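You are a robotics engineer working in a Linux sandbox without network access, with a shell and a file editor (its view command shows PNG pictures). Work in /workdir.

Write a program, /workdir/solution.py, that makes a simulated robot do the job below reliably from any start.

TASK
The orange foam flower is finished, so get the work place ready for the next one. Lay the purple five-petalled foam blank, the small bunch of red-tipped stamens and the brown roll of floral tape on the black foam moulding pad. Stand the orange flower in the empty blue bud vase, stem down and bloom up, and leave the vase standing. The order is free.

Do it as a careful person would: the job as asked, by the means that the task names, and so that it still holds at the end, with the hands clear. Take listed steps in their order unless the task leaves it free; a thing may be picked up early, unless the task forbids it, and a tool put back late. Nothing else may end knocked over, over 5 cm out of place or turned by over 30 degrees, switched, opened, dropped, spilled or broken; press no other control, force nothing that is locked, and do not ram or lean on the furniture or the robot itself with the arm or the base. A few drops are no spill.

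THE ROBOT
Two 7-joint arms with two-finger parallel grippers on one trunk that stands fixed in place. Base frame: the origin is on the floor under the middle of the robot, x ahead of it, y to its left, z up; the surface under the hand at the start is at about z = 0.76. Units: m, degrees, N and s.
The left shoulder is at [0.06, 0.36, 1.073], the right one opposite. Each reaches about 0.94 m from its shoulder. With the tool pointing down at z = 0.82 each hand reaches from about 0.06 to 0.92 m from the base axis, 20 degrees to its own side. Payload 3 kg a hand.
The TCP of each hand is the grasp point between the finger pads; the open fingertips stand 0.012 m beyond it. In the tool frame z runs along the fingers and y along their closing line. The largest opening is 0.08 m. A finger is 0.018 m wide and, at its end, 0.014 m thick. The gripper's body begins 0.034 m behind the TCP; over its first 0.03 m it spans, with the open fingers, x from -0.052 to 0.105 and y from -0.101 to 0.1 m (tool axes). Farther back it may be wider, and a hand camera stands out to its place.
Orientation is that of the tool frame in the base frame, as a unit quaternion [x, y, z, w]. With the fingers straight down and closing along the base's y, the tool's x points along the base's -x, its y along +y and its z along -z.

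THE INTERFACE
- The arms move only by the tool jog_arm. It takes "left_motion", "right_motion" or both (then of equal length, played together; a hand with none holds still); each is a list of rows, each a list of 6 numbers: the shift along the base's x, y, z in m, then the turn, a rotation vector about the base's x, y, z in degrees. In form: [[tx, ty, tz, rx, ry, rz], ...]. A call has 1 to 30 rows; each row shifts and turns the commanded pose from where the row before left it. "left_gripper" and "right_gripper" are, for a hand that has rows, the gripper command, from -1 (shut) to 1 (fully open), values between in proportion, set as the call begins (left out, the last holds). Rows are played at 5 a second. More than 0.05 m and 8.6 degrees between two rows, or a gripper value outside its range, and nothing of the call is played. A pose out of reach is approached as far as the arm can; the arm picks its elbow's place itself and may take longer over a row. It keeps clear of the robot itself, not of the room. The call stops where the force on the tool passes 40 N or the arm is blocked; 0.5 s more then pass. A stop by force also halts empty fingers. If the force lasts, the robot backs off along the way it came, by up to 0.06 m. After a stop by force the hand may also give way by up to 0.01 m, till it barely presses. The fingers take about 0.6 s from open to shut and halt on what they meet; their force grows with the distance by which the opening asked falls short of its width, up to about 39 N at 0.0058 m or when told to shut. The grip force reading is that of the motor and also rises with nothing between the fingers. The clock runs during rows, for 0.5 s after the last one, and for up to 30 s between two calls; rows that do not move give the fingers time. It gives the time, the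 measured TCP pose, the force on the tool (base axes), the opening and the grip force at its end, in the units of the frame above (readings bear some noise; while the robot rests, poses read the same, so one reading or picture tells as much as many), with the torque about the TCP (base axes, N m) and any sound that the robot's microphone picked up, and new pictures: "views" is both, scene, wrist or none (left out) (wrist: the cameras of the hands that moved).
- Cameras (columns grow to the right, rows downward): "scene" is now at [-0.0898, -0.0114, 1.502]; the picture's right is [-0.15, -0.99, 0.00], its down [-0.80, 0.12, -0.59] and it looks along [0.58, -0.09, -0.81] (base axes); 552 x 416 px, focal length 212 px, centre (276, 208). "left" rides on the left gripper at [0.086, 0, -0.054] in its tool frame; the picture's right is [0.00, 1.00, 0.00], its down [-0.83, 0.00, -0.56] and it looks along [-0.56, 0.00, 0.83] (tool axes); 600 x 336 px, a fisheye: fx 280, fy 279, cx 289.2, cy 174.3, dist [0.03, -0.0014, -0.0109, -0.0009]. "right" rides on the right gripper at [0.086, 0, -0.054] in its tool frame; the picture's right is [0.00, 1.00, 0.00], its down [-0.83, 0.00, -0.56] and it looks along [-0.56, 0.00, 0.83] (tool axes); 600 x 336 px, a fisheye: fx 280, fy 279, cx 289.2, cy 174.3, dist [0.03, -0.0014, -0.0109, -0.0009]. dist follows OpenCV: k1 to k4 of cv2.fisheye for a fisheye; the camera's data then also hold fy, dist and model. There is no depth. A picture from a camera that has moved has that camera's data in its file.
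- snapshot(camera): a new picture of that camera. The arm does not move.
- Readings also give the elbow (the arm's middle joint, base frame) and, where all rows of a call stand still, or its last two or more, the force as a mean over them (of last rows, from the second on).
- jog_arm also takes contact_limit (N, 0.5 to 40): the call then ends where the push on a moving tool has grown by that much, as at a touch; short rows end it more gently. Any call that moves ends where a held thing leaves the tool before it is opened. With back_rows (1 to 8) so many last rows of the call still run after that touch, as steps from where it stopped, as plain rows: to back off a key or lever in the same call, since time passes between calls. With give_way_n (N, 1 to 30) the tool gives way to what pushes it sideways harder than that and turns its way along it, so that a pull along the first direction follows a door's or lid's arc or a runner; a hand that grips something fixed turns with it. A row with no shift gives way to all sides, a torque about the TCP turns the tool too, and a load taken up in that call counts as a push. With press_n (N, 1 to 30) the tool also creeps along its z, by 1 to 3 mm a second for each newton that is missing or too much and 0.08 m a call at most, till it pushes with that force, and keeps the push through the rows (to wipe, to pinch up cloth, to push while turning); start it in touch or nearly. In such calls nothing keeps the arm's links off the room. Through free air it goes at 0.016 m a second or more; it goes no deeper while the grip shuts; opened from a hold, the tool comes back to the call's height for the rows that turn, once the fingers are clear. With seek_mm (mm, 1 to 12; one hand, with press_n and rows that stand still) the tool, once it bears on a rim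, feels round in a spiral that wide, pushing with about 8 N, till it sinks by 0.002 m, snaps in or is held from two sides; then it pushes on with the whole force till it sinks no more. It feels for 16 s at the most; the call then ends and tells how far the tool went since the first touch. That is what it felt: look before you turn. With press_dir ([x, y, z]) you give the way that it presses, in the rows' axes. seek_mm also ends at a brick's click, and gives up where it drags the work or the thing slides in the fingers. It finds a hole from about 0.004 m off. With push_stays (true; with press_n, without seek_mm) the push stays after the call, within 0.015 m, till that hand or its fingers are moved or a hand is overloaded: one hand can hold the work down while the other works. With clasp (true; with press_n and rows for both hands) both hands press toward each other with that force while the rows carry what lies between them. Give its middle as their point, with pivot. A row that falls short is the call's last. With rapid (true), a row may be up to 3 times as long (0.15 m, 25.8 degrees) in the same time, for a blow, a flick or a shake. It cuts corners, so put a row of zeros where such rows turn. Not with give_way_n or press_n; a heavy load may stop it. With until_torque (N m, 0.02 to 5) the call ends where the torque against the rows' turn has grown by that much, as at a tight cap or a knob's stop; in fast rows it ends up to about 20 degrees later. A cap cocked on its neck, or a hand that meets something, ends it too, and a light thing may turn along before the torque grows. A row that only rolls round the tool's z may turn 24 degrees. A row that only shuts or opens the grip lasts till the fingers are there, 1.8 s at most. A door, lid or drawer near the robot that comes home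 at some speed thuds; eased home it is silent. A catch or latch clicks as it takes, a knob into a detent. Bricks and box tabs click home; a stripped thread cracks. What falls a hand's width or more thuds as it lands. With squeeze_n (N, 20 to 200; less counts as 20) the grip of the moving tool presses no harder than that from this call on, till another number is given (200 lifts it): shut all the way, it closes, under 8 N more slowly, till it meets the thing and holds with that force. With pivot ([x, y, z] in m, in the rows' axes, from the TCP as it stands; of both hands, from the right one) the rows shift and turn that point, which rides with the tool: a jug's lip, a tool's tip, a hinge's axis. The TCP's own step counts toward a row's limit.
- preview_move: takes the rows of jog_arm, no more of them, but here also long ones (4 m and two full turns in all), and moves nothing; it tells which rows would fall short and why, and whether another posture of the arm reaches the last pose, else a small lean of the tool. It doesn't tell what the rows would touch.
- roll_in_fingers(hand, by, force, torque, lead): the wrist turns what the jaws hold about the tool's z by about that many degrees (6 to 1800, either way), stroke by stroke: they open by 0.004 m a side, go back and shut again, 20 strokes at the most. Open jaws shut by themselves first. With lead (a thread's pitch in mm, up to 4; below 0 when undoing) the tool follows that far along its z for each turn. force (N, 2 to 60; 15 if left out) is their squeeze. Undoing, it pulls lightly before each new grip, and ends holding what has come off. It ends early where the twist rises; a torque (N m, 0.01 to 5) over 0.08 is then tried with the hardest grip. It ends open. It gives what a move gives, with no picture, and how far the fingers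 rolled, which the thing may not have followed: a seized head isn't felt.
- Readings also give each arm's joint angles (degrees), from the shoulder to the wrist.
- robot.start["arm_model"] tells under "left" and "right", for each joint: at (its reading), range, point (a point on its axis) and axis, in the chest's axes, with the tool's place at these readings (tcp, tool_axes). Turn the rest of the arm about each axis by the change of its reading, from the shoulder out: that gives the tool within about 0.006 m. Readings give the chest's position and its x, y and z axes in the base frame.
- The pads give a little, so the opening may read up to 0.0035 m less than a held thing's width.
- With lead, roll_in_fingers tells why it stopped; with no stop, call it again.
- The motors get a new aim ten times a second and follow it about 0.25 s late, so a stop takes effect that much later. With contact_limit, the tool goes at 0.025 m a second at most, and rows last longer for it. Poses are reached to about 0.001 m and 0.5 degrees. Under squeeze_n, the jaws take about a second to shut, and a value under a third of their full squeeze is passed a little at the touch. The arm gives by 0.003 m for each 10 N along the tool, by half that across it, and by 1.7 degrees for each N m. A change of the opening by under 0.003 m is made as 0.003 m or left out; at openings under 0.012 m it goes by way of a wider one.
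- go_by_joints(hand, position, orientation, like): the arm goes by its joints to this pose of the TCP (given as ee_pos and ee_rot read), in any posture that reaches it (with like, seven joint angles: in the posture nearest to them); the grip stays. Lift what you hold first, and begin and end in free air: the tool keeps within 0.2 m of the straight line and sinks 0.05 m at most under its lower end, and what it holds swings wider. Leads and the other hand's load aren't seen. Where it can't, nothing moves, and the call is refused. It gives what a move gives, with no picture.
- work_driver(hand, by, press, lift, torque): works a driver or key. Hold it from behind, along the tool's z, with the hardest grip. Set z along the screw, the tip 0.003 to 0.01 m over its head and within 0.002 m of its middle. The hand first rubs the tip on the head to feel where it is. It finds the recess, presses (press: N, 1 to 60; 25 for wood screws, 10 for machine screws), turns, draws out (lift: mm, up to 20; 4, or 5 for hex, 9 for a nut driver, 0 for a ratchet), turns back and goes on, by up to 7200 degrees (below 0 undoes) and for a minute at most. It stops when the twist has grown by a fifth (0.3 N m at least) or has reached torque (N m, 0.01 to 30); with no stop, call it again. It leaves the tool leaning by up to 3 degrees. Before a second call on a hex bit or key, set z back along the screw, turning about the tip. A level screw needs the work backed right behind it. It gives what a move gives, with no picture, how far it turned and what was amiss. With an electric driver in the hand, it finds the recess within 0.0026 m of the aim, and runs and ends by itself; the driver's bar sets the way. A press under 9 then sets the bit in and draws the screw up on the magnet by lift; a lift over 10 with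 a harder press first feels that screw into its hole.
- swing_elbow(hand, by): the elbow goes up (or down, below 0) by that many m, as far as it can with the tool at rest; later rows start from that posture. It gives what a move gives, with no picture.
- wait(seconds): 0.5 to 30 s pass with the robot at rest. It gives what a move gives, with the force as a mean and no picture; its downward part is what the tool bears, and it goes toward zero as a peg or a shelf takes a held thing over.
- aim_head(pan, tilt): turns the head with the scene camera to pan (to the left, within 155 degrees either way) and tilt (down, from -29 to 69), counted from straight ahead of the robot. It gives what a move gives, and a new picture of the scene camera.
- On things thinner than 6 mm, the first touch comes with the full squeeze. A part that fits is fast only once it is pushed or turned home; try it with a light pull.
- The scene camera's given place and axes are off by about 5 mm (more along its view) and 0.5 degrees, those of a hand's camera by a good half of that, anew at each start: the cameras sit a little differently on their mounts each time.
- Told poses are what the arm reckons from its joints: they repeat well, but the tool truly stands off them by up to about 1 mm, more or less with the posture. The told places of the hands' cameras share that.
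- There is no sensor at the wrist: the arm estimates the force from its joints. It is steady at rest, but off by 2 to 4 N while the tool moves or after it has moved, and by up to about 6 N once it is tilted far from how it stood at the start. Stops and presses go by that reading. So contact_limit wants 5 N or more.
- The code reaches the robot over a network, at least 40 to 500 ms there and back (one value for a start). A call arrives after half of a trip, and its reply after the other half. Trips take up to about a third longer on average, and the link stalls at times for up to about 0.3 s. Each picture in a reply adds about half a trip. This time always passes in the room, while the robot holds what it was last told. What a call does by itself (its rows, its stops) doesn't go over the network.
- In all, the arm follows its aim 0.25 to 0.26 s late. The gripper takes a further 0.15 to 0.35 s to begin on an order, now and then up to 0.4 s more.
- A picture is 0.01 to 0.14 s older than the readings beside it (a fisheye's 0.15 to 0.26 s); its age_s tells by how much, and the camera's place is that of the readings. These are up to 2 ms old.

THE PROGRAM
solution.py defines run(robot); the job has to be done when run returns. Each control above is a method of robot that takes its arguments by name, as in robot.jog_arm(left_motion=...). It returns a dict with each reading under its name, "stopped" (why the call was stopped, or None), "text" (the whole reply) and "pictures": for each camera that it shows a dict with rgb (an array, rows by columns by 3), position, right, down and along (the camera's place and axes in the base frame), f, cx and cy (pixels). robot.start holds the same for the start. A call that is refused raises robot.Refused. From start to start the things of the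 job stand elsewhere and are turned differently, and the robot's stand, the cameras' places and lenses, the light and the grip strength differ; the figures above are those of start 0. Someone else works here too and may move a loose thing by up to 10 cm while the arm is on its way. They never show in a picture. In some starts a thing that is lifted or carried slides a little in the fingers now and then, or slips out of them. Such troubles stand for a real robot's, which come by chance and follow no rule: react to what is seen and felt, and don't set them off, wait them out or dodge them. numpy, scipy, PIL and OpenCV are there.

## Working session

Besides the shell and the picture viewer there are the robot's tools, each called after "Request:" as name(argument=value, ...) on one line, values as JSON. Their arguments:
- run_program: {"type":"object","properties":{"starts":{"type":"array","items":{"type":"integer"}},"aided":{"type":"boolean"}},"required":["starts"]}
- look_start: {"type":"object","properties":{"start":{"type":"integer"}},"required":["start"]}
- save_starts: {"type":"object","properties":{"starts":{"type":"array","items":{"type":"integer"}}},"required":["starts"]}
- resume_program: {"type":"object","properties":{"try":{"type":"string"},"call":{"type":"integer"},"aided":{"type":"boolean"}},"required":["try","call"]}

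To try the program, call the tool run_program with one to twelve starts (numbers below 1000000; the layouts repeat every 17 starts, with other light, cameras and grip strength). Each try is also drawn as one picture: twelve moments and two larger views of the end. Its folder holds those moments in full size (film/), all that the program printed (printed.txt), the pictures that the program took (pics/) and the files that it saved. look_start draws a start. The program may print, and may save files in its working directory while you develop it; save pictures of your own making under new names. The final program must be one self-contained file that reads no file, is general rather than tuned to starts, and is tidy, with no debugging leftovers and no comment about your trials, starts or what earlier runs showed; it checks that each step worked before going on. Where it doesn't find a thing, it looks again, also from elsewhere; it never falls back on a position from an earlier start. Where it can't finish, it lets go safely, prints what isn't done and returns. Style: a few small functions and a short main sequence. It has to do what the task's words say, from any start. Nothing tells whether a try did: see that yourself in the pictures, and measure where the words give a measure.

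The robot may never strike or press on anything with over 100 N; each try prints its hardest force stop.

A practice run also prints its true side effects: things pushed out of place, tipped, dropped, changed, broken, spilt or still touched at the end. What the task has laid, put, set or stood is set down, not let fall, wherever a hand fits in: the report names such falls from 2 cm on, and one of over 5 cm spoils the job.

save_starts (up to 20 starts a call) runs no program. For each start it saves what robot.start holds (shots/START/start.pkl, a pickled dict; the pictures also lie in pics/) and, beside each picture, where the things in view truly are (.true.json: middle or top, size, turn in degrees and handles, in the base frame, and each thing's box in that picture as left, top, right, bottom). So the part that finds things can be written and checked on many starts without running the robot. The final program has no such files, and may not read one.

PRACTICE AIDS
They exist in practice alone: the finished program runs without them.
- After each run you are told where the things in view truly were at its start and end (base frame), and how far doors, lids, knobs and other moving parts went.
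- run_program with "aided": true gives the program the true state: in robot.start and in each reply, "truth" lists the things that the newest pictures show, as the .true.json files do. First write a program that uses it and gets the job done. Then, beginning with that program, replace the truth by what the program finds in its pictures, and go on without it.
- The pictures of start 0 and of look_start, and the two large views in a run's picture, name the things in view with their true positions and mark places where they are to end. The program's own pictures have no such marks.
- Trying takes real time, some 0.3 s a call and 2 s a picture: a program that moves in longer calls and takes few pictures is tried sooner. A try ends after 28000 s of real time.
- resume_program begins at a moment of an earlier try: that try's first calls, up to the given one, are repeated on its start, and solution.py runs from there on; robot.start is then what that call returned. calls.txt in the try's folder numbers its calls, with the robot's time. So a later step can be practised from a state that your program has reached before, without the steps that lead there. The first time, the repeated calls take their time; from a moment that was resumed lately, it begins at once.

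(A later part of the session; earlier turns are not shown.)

View /workdir/v/g0.png

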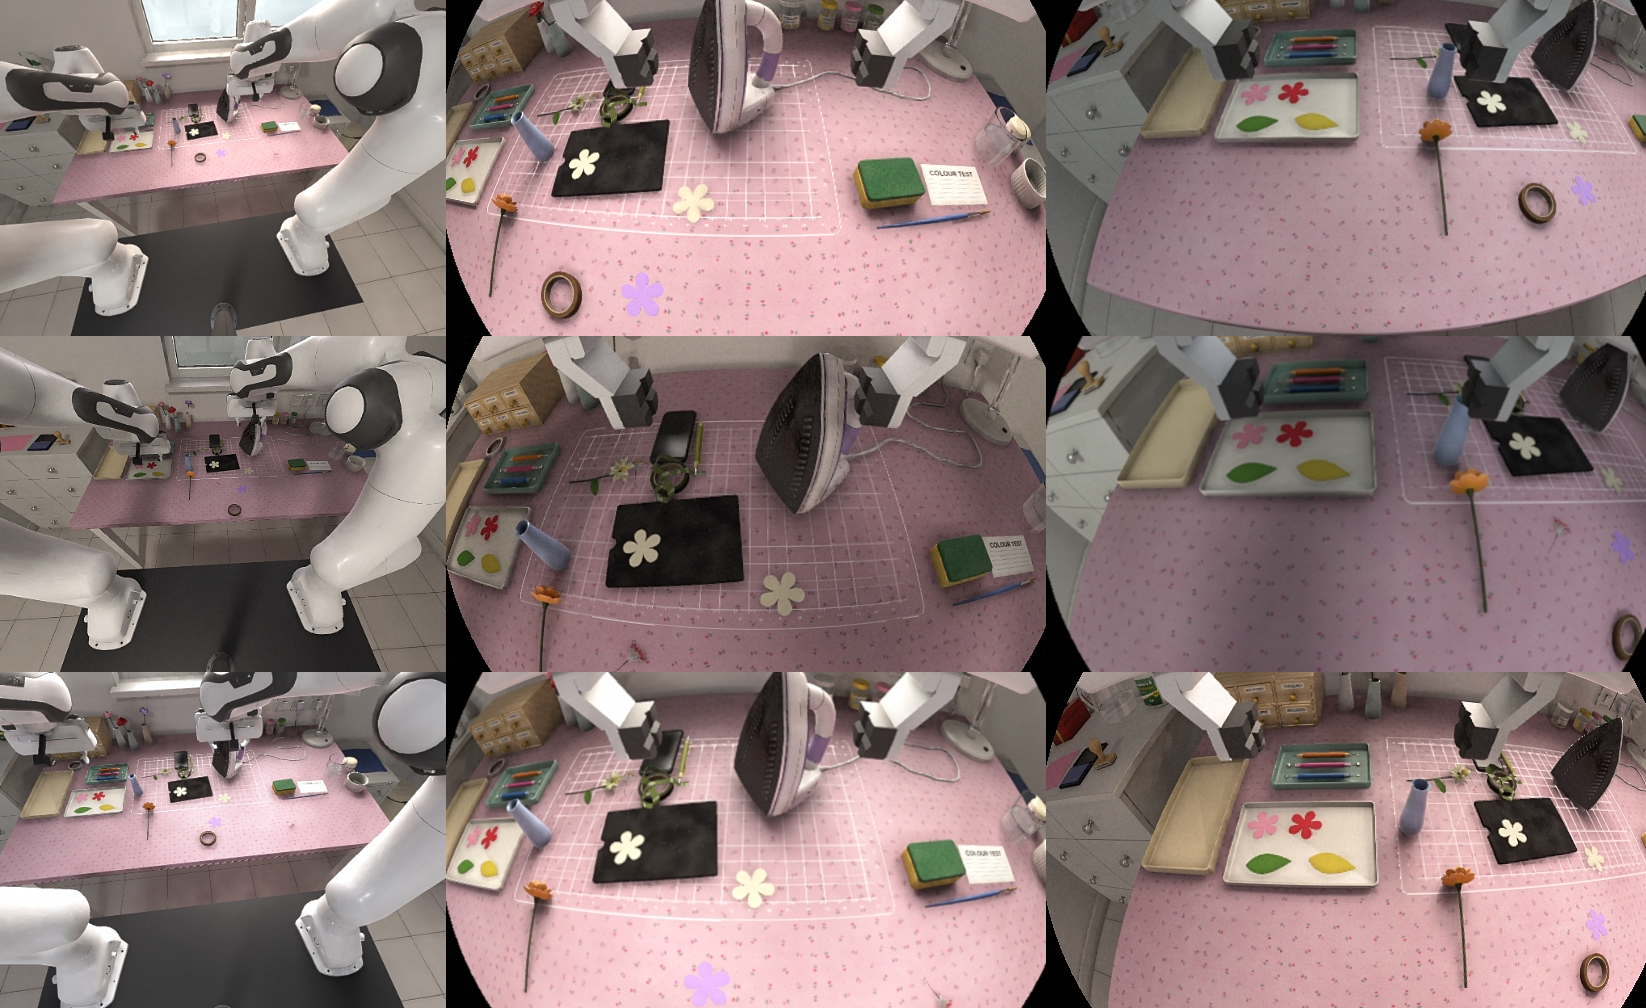

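View /workdir/v/g3.png

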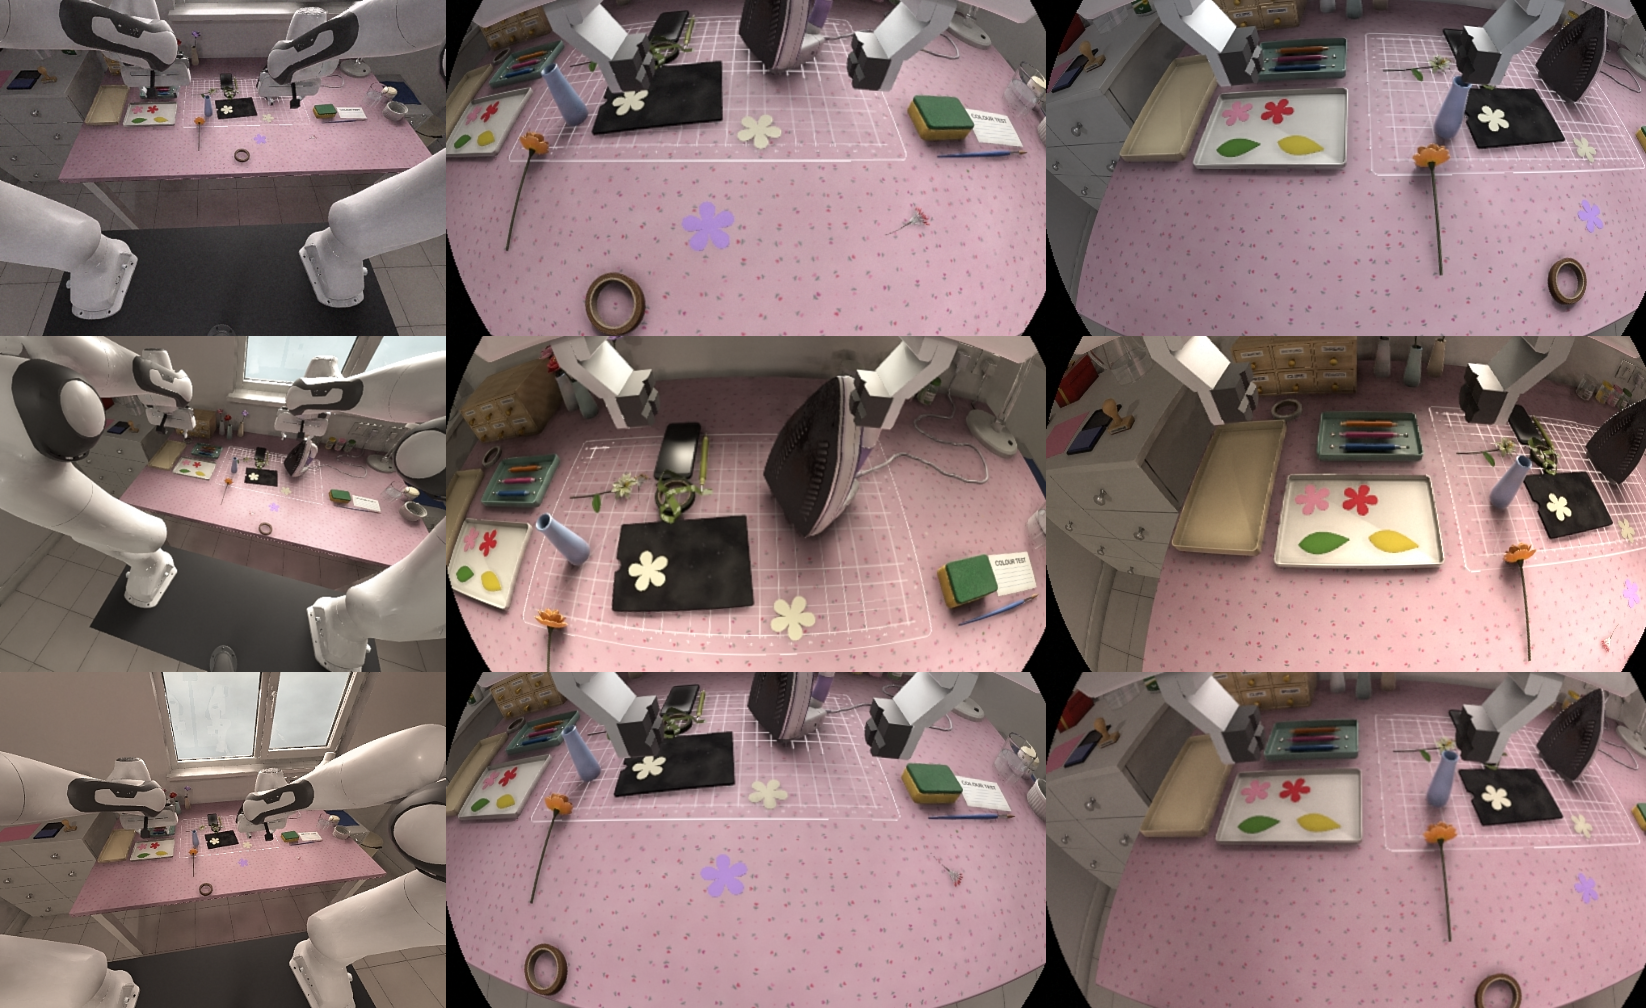

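```bash
cd /workdir; cat > base.py <<'E'
import numpy as np, cv2, pickle
from scipy.spatial.transform import Rotation as Rot
np.set_printoptions(precision=4, suppress=True)

def down(yaw=0., pitch=0.):
    """yaw about z; pitch>0 swings the fingers forward"""
    return Rot.from_euler('z', yaw, degrees=True) * Rot.from_euler('y', -pitch, degrees=True) * Rot.from_quat([0,1,0,0])

class Bot:
    def __init__(s, robot):
        s.robot=robot; s.r=robot.start; s.n=0
    def pos(s,h): return np.array(s.r[h+'_ee_pos'])
    def rot(s,h): return Rot.from_quat(s.r[h+'_ee_rot'])
    def move(s,h,p=None,R=None,grip=None,step=0.04,turn=7.,views=None,**kw):
        p0,R0=s.pos(h),s.rot(h)
        d=np.zeros(3) if p is None else np.array(p)-p0
        w=np.zeros(3) if R is None else (R*R0.inv()).as_rotvec(degrees=True)
        n=max(1,int(np.ceil(max(np.linalg.norm(d)/step,np.linalg.norm(w)/turn))))
        rows=[list(map(float,np.r_[d,w]/n))]*n
        while rows:
            part,rows=rows[:30],rows[30:]
            a={h+'_motion':part}
            if grip is not None: a[h+'_gripper']=grip
            if views and not rows: a['views']=views
            s.r=s.robot.jog_arm(**a,**kw)
            if s.r['stopped']: print('stopped',s.r['stopped']); break
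        return s.r
    def still(s,h,n=1,grip=None,views=None,**kw):
        a={h+'_motion':[[0]*6]*n}
        if grip is not None: a[h+'_gripper']=grip
        if views: a['views']=views
        s.r=s.robot.jog_arm(**a,**kw)
        if s.r['stopped']: print('stopped',s.r['stopped'])
        return s.r
    def show(s,h,tag=''):
        r=s.r
        print(tag,'t',r['time_s'],r[h+'_ee_pos'],'F',r[h+'_force'],'open',r[h+'_opening'],r[h+'_finger_force'],'q',r[h+'_joint angles'])
    def keep(s,name):
        pickle.dump(s.r,open(name+'.pkl','wb'))
def thing(r,name,near=None):
    c=[t for t in (r['truth']['things'] if isinstance(r['truth'],dict) else r['truth']) if t['name']==name]
    if near is not None: c.sort(key=lambda t:np.linalg.norm(np.array(t['centre'][:2])-near[:2]))
    return c[0] if c else None
def g(w): return w/0.04-1
E
cat > exp.py <<'E'
def run(robot):
    b=Bot(robot); h='right'
    print(type(robot.start['truth']), str(robot.start['truth'])[:300])
    st=np.array([0.464,-0.398,0.763]); bl=np.array([0.55,-0.1,0.76])
    b.move(h,[st[0],st[1],0.88],down(),views='wrist'); b.show(h); print(b.r['text'][:1500])
    b.move(h,[st[0],st[1],0.80],down(),views='wrist'); b.show(h)
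    b.move(h,[bl[0],bl[1],0.88],down(),views='wrist'); b.show(h)
    b.move(h,[bl[0],bl[1],0.785],down(),grip=g(0.03),views='wrist'); b.show(h)
    b.move(h,[bl[0],bl[1],0.765],down(),contact_limit=5,step=0.003); b.show(h,'touch')
    b.still(h,3,press_n=5,views='wrist'); b.show(h,'press')
    b.still(h,6,grip=-1,press_n=5,views='wrist'); b.show(h,'pinch')
    b.move(h,[bl[0],bl[1],0.82],step=0.01,views='both'); b.show(h,'lift')
    print(b.r['text'])
    print(thing(b.r,'foam flower blank',bl))
    b.move(h,[0.6,-0.1,0.9]); 
    b.move(h,[0.735,-0.05,0.85],views='wrist'); b.show(h)
    b.move(h,[0.735,-0.05,0.79],views='wrist'); b.show(h)
    b.move(h,[0.735,-0.05,0.782],views='wrist',contact_limit=5); b.show(h)
    b.still(h,4,grip=g(0.04),views='wrist'); b.show(h)
    b.move(h,[0.735,-0.05,0.9],views='wrist'); b.show(h)
    print(thing(b.r,'foam flower blank',np.array([0.735,-0.05])))
    b.move(h,[0.6,-0.25,1.0])
    h='left'
    b.move(h,[0.6,0.173,0.92],down(),views='wrist'); b.show(h)
    b.move(h,[0.78,0.143,0.95],down(),views='wrist'); b.show(h)
E
cat base.py exp.py > solution.py
```

```text
(no output)
```

Request:
run_program(starts=[0], aided=true)

```text
start 0: the program ran to its end; ended at 42 s after 17 calls; force stops 0; side effects: none; picture: runs/002_start0/film.png
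truly, at the start (base frame, m): floral tape roll middle [0.531, 0.019, 0.766], turned -12.0 degrees; moulding pad middle [0.757, -0.003, 0.766]; foam flower blank middle [0.55, -0.1, 0.76], its own corners [[0.526, -0.119, 0.76], [0.56, -0.128, 0.76], [0.58, -0.095, 0.76], [0.551, -0.071, 0.76]], 100% lying open; stamen bunch middle [0.464, -0.398, 0.763], turned -109.0 degrees; foam flower middle [0.578, 0.173, 0.775], turned -90.0 degrees; blue bud vase top [0.767, 0.143, 0.768], turned 98.0 degrees; foam flower blank middle [0.683, -0.155, 0.763], its own corners [[0.652, -0.156, 0.763], [0.674, -0.183, 0.763], [0.71, -0.169, 0.763], [0.702, -0.133, 0.763]], 100% lying open; iron middle [0.886, -0.236, 0.858], turned -63.0 degrees; sponge middle [0.705, -0.435, 0.776]; foam leaf middle [0.686, 0.36, 0.764], its own corners [[0.675, 0.383, 0.764], [0.671, 0.342, 0.764], [0.692, 0.337, 0.764], [0.705, 0.377, 0.764]], 100% lying open; foam leaf middle [0.685, 0.462, 0.764], its own corners [[0.667, 0.48, 0.764], [0.677, 0.44, 0.764], [0.698, 0.442, 0.764], [0.697, 0.484, 0.764]], 100% lying open; blank tray middle [0.725, 0.41, 0.767], turned -90.0 degrees; cutting mat middle [0.825, -0.05, 0.761], turned -90.0 degrees; art brush middle [0.645, -0.52, 0.765], turned -88.0 degrees; foam flower blank middle [0.741, 0.04, 0.769], its own corners [[0.714, 0.052, 0.769], [0.722, 0.018, 0.769], [0.76, 0.016, 0.769], [0.768, 0.052, 0.769]], 100% lying open; bud vase middle [0.767, 0.143, 0.812], turned 98.0 degrees
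truly, at the end (base frame, m): floral tape roll middle [0.531, 0.019, 0.766], turned -12.0 degrees; moulding pad middle [0.757, -0.003, 0.766]; foam flower blank middle [0.734, -0.036, 0.775], its own corners [[0.711, -0.047, 0.778], [0.744, -0.054, 0.772], [0.763, -0.027, 0.774], [0.734, -0.018, 0.769]], 70% lying open; stamen bunch middle [0.464, -0.398, 0.763], turned -109.0 degrees; foam flower middle [0.578, 0.173, 0.775], turned -90.0 degrees; blue bud vase top [0.767, 0.143, 0.768], turned 98.0 degrees; bud vase middle [0.767, 0.143, 0.812], turned 98.0 degrees; finished foam flower middle [0.873, 0.156, 0.773], turned -90.0 degrees; foam flower blank middle [0.742, 0.041, 0.769], its own corners [[0.714, 0.053, 0.769], [0.722, 0.018, 0.769], [0.761, 0.017, 0.769], [0.768, 0.053, 0.769]], 100% lying open; stamen bunch middle [0.884, 0.087, 0.766], turned -90.0 degrees; loose tape end middle [0.867, 0.018, 0.773], its own corners [[0.885, -0.038, 0.763], [0.898, 0.004, 0.774], [0.898, 0.005, 0.763], [0.874, -0.041, 0.763]], 93% lying open; floral tape roll middle [0.868, 0.019, 0.768], turned -90.0 degrees; foam flower blank middle [0.683, -0.155, 0.763], its own corners [[0.652, -0.156, 0.763], [0.674, -0.183, 0.763], [0.71, -0.169, 0.763], [0.702, -0.133, 0.763]], 100% lying open; cutting mat middle [0.825, -0.05, 0.761], turned -90.0 degrees; mobile phone middle [0.973, 0.032, 0.766], turned -90.0 degrees; ball tool middle [0.945, -0.02, 0.768], turned -36.0 degrees
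.03 0.1 q [24.2, 31.8, 3.3, 124.5, -4.3, 23.4, 31.0]
pinch t 19.9 [0.5507, -0.0997, 0.7735] F [-1.1, 0.1, 4.4] open 0.0027 10.2 q [23.9, 31.9, 3.6, 124.3, -4.0, 24.0, 30.7]
lift t 22.1 [0.5494, -0.101, 0.8168] F [0.6, 0.4, 0.1] open 0.0024 9.2 q [23.4, 25.6, 4.2, 126.0, -3.3, 28.5, 30.2]
time_s: 22.1
left_ee_pos: [0.4624, 0.2905, 1.0513]
left_ee_rot: [0.0, 1.0, -0.001, -0.001]
left_force: [0.7, -0.6, 0.5]
left_torque: [0.06, 0.09, 0.19]
left_opening: 0.0801
left_finger_force: 0.1
left_joint angles: [4.4, -23.1, 5.2, 145.6, 2.5, 57.5, 7.8]
left_elbow: [0.0109, 0.3559, 1.3961]
right_ee_pos: [0.5494, -0.101, 0.8168]
right_ee_rot: [0.001, 1.0, 0.002, -0.002]
right_force: [0.6, 0.4, 0.1]
right_torque: [0.11, -0.01, -0.06]
right_opening: 0.0024
right_finger_force: 9.2
right_joint angles: [23.4, 25.6, 4.2, 126.0, -3.3, 28.5, 30.2]
right_elbow: [0.251, -0.2711, 1.3221]
right joints allow a turn about the tool's z of: [130.0, -280.0]
chest position: [0.0, -0.0, 1.073]
chest axes: [[1.0, 0.0, -0.0001], [0.0, 1.0, 0.0], [0.0001, 0.0, 1.0]]
head pan, tilt: [-8.7, 54.0]
{'name': 'foam flower blank', 'centre': [0.548, -0.1, 0.806], 'corners': [[0.576, -0.091, 0.81], [0.522, -0.099, 0.807], [0.526, -0.109, 0.801], [0.564, -0.112, 0.798]], 'top_z': 0.818, 'own_corners': [[0.526, -0.109, 0.801], [0.559, -0.114, 0.796], [0.576, -0.091, 0.81], [0.548, -0.087, 0.796]], 'lies_open': 0.54}
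 t 25.9 [0.7354, -0.0493, 0.8507] F [-0.3, 0.3, -1.5] open 0.0024 9.2 q [22.3, 50.2, 3.4, 75.1, -3.1, 55.1, 26.3]
 t 27.6 [0.7349, -0.0504, 0.7897] F [0.8, 1.7, -1.6] open 0.0024 9.6 q [22.4, 56.0, 3.1, 74.3, -3.4, 49.9, 26.4]
 t 29.0 [0.7348, -0.0498, 0.7825] F [-0.2, 0.9, 0.0] open 0.0027 9.9 q [22.5, 56.9, 3.1, 73.8, -3.4, 49.5, 26.5]
 t 31.6 [0.7349, -0.05, 0.7818] F [-0.3, 0.5, -0.2] open 0.0396 0.0 q [22.4, 56.9, 3.1, 73.8, -3.4, 49.4, 26.5]
 t 33.4 [0.7349, -0.0504, 0.8997] F [-0.1, 0.9, -0.7] open 0.0396 0.1 q [22.2, 45.5, 3.4, 75.8, -2.9, 58.8, 26.2]
{'name': 'foam flower blank', 'centre': [0.734, -0.036, 0.775], 'corners': [[0.763, -0.027, 0.774], [0.707, -0.035, 0.775], [0.711, -0.047, 0.778], [0.747, -0.053, 0.771]], 'top_z': 0.787, 'own_corners': [[0.711, -0.047, 0.778], [0.744, -0.054, 0.772], [0.763, -0.027, 0.774], [0.734, -0.018, 0.769]], 'lies_open': 0.7}
 t 39.0 [0.5997, 0.1725, 0.92] F [0.9, 0.3, -0.3] open 0.0801 0.1 q [8.8, 15.9, 10.6, 121.9, -4.2, 42.8, 22.1]
 t 41.1 [0.7799, 0.1432, 0.9501] F [2.6, -0.4, 1.3] open 0.0801 0.1 q [11.2, 44.8, 8.2, 69.8, -6.4, 65.8, 19.6]
```

```bash
cd /workdir; ls runs/002_start0 runs/002_start0/pics | head -60; head -c 3000 runs/002_start0/printed.txt; cat runs/002_start0/calls.txt | head -5
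cat > mont.py <<'E'
import sys,cv2,numpy as np,glob
out=sys.argv[1]; cols=int(sys.argv[2]); fs=sys.argv[3:]
ims=[]
for f in fs:
    im=cv2.imread(f)
    if 'left' in f or 'right' in f:
        if im.shape[:2]==(336,600): im=im[::-1,::-1].copy()
    im=cv2.resize(im,(600,336)) if im.shape[:2]!=(336,600) else im
    cv2.putText(im,f.split('/')[-1][:-4],(5,330),0,0.5,(0,0,0),3);cv2.putText(im,f.split('/')[-1][:-4],(5,330),0,0.5,(255,255,255),1)
    ims.append(im)
while len(ims)%cols: ims.append(np.zeros_like(ims[0]))
cv2.imwrite(out,np.vstack([np.hstack(ims[i:i+cols]) for i in range(0,len(ims),cols)]))
E
python3 mont.py v/m.png 3 $(ls runs/002_start0/pics/*right.png runs/002_start0/pics/*left.png | grep -v 000_)
```

```text
runs/002_start0:
calls.txt
film
film.png
pics
printed.txt
solution.py

runs/002_start0/pics:
000_left.json
000_left.png
000_right.json
000_right.png
000_scene.json
000_scene.png
001_right.json
001_right.png
002_right.json
002_right.png
003_right.json
003_right.png
005_right.json
005_right.png
007_right.json
007_right.png
009_right.json
009_right.png
011_right.json
011_right.png
011_scene.json
011_scene.png
013_right.json
013_right.png
014_right.json
014_right.png
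016_right.json
016_right.png
017_right.json
017_right.png
018_right.json
018_right.png
021_left.json
021_left.png
023_left.json
023_left.png
<class 'list'> [{'name': 'floral tape roll', 'centre': [0.531, 0.019, 0.766], 'size': [0.065, 0.065, 0.012], 'yaw': -12.0, 'tilt': 0, 'foot_top_z': [0.76, 0.772]}, {'name': 'moulding pad', 'centre': [0.757, -0.003, 0.766], 'corners': [[0.833, -0.094, 0.766], [0.813, 0.099, 0.766], [0.681, 0.086, 0.765], [0.701, -0
 t 2.1 [0.4637, -0.398, 0.8805] F [0.6, 1.0, -1.2] open 0.0801 0.1 q [-1.1, -2.3, -4.4, 155.4, -0.1, 26.9, -5.4]
time_s: 2.1
left_ee_pos: [0.4624, 0.2906, 1.0513]
left_ee_rot: [0.0, 1.0, -0.001, -0.001]
left_force: [0.2, 0.5, 0.1]
left_torque: [-0.03, -0.05, 0.04]
left_opening: 0.0801
left_finger_force: 0.1
left_joint angles: [4.4, -23.1, 5.2, 145.6, 2.5, 57.5, 7.8]
left_elbow: [0.0109, 0.3559, 1.3961]
right_ee_pos: [0.4637, -0.398, 0.8805]
right_ee_rot: [0.0, 1.0, 0.001, 0.001]
right_force: [0.6, 1.0, -1.2]
right_torque: [-0.05, 0.03, 0.09]
right_opening: 0.0801
right_finger_force: 0.1
right_joint angles: [-1.1, -2.3, -4.4, 155.4, -0.1, 26.9, -5.4]
right_elbow: [0.1289, -0.368, 1.3921]
right joints allow a turn about the tool's z of: [120.0, -200.0]
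chest position: [-0.0002, 0.0002, 1.073]
chest axes: [[1.0, 0.0, 0.0], [0.0, 1.0, -0.0002], [0.0, 0.0002, 1.0]]
head pan, tilt: [-8.7, 54.0]
 t 3.9 [0.4637, -0.3982, 0.8001] F [-0.8, 0.2, -0.2] open 0.0801 0.1 q [-1.6, 12.9, -3.1, 154.0, 3.1, 13.2, -7.7]
 t 6.9 [0.5502, -0.1004, 0.8796] F [0.9, -0.5, -1.9] open 0.0801 0.1 q [23.3, 17.8, 4.6, 126.2, -2.6, 36.3, 29.8]
 t 8.6 [0.5505, -0.1001, 0.7852] F [-1.2, 0.1, 0.0] open 0.03 0.0 q [23.9, 30.1, 3.7, 125.0, -4.0, 24.8, 30.7]
stopped stopped in row 6 (right hand): the force on the tool changed by as much as was asked; the commanded pose now lies on the row's line, as far along as the tool got
touch t 11.0 [0.5506, -0.1, 0.7737] F [0.2, 0.6, 0.2] open 0.03 0.0 q [24.1, 31.8, 3.4, 124.5, -4.3, 23.6, 30.9]
press t 12.7 [0.5507, -0.0996, 0.7734] F [-0.5, -0.2, 6.1] open 0.03 0.1 q [24.2, 31.8, 3.3, 124.5, -4.3, 23.4, 31.0]
pinch t 19.9 [0.5507, -0.0997, 0.7735] F [-1.1, 0.1, 4.4] open 0.0027 10.2 q [23.9, 31.9, 3.6, 124.3, -4.0, 24.0, 30.7]
lift t 22.1 [0.5494, -0.101, 0.8168] F [0.6, 0.4, 0.1] open 0.0024 9.2 q [23.4, 25.6, 4.2, 126.0, -3.3, 28.5, 30.2]
time_s: 22.1
left_ee_pos: [0.4624, 0.2905, 1.0513]
left_ee_rot: [0.0, 1.0, -0.001, -0.001]
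left_force: [0.7, -0.6, 0.5]
left_torque: [0.06, 0.09, 0.19]
left_opening: 0.0801
left_finger_force: 0.1
left_joint angles: [4.4, -23.1, 5.2, 145.6, 2.5, 57.5, 7.8]
left_elbow: [0.0109, 0.3559, 1.3961]
right_ee_pos: [0.5494, -0.101, 0.8168]
right_ee_rot: [0.001, 1.0, 0.002, -0.002]
right_force: [0.6, 0.4, 0.1]
right_torque: [0.11, -0.01, -0.06]
right_opening: 0.0024
right_finger_force: 9.2
right_joint angles: [23.4, 25.6, 4.2, 126.0, -3.3, 28.5, 30.2]
right_elbow: [0.251, -0.2711, 1.3221]
right joints allow a turn about the tool's z of: [130.0, -280.0]
chest position: [0.0, -0.0, 1.073]
chest axes: [[1.0, 0.0, -0.0001], [0.0, 1.0, 0.0], [0.0001, 0.0, 1.0]]
head pan, tilt: [-8.7, 54.0]
{'name': 'foam flower1 2.1 s jog_arm
2 3.9 s jog_arm
3 6.9 s jog_arm
4 8.6 s jog_arm
5 11.0 s jog_arm
```

View /workdir/v/m.png

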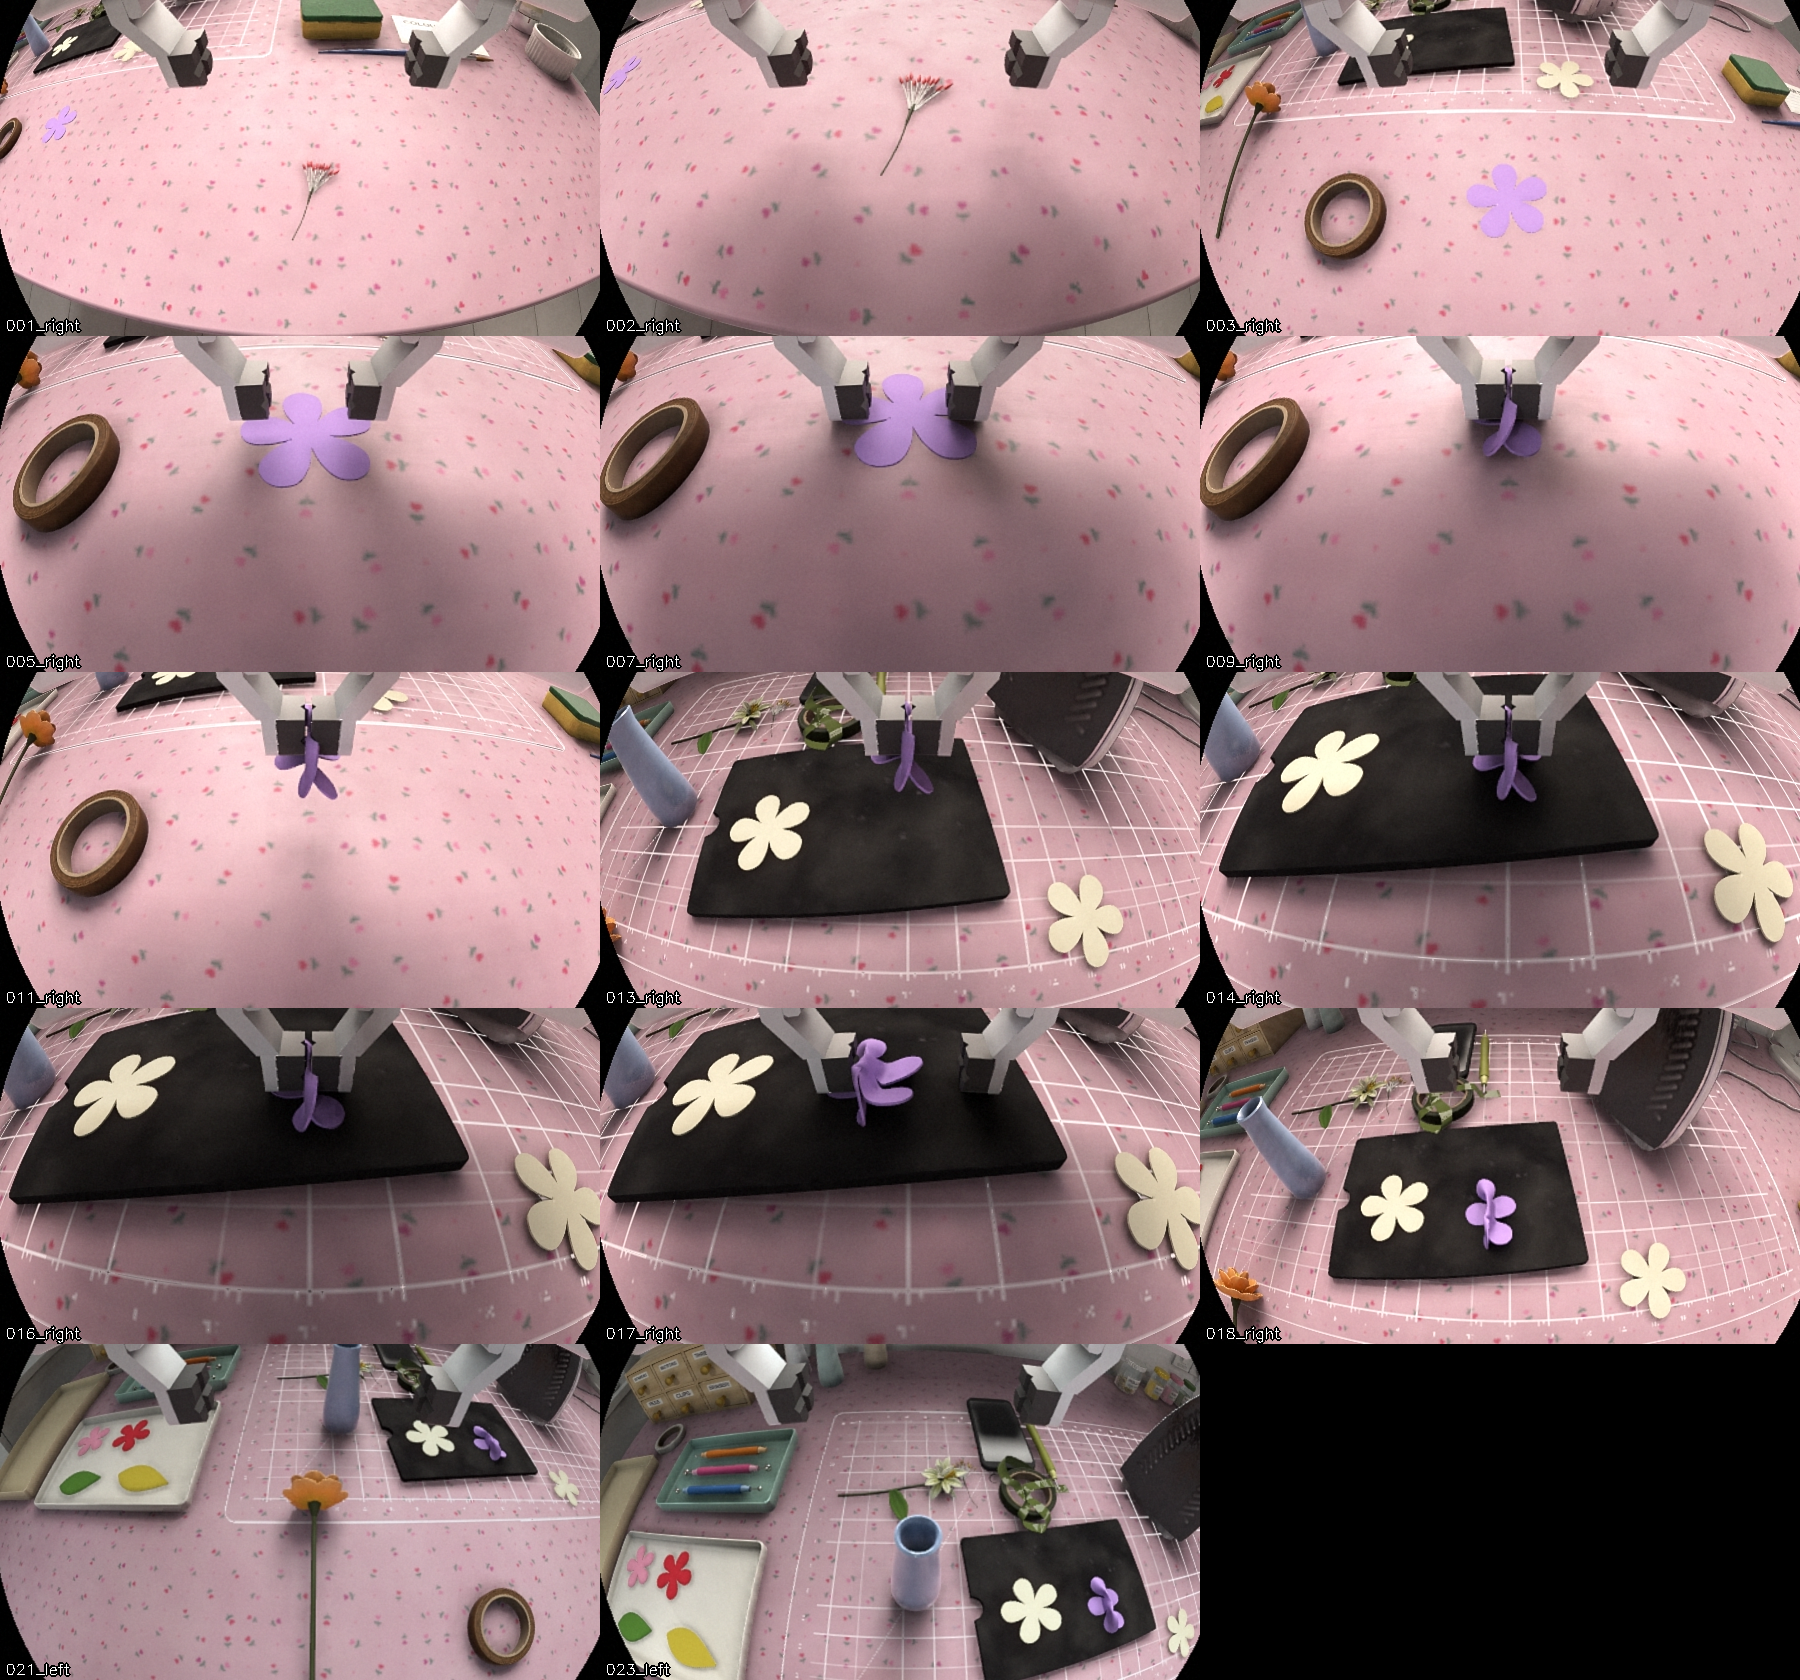

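```bash
cd /workdir; cat > exp.py <<'E'
LAY={0.4624:0,0.5313:1,0.5198:2,0.5208:3,0.5445:4,0.5071:5,0.5169:6,0.6113:7,0.4817:8,0.4987:9,0.5883:10,0.5807:11,0.4659:12,0.655:13,0.5183:14,0.4816:15,0.5855:16}
def run(robot):
    b=Bot(robot); h='right'
    k=LAY[min(LAY,key=lambda x:abs(x-robot.start['left_ee_pos'][0]))]
    o0,o1,pr,o2={0:(0.03,0,5,0.035),1:(0.016,0,0,0.03),2:(0.016,0,5,0.02),3:(0.03,0.012,5,0.03),4:(0.01,0,5,0.015),5:(0.022,0.006,0,0.03)}[k]
    print('variant',o0,o1,pr,o2)
    pad=np.array(thing(b.r,'moulding pad')['centre'])
    bl=np.array(thing(b.r,'foam flower blank',pad+[-0.207,-0.097,0])['centre'])
    def st(tag,near):
        t=thing(b.r,'foam flower blank',near); print(tag,t['centre'],t['top_z'],t['lies_open'],b.r[h+'_opening'],b.r[h+'_finger_force'],b.r[h+'_ee_pos'])
    b.move(h,[bl[0],bl[1],0.785],down(),grip=g(o0))
    b.move(h,[bl[0],bl[1],0.765],down(),contact_limit=5,step=0.003)
    b.still(h,3,press_n=5)
    b.still(h,6,grip=g(o1),press_n=5)
    b.move(h,[bl[0],bl[1],0.82],step=0.01,views='wrist'); st('lift',bl)
    p=pad+[-0.022,-0.047,0]
    b.move(h,[p[0],p[1],0.82])
    b.move(h,[p[0],p[1],0.79])
    b.move(h,[p[0],p[1],0.775 if pr else 0.783],contact_limit=5,step=0.003)
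    if pr:
        b.still(h,3,press_n=pr)
        b.still(h,5,grip=g(o2),press_n=pr,views='wrist')
    else: b.still(h,5,grip=g(o2),views='wrist')
    st('open',p)
    b.move(h,[p[0],p[1],0.85],views='wrist',step=0.01); st('up',p)
    robot.wait(seconds=20)
    b.still(h,1,views='wrist'); st('later',p)
E
cat base.py exp.py > solution.py
```

```text
(no output)
```

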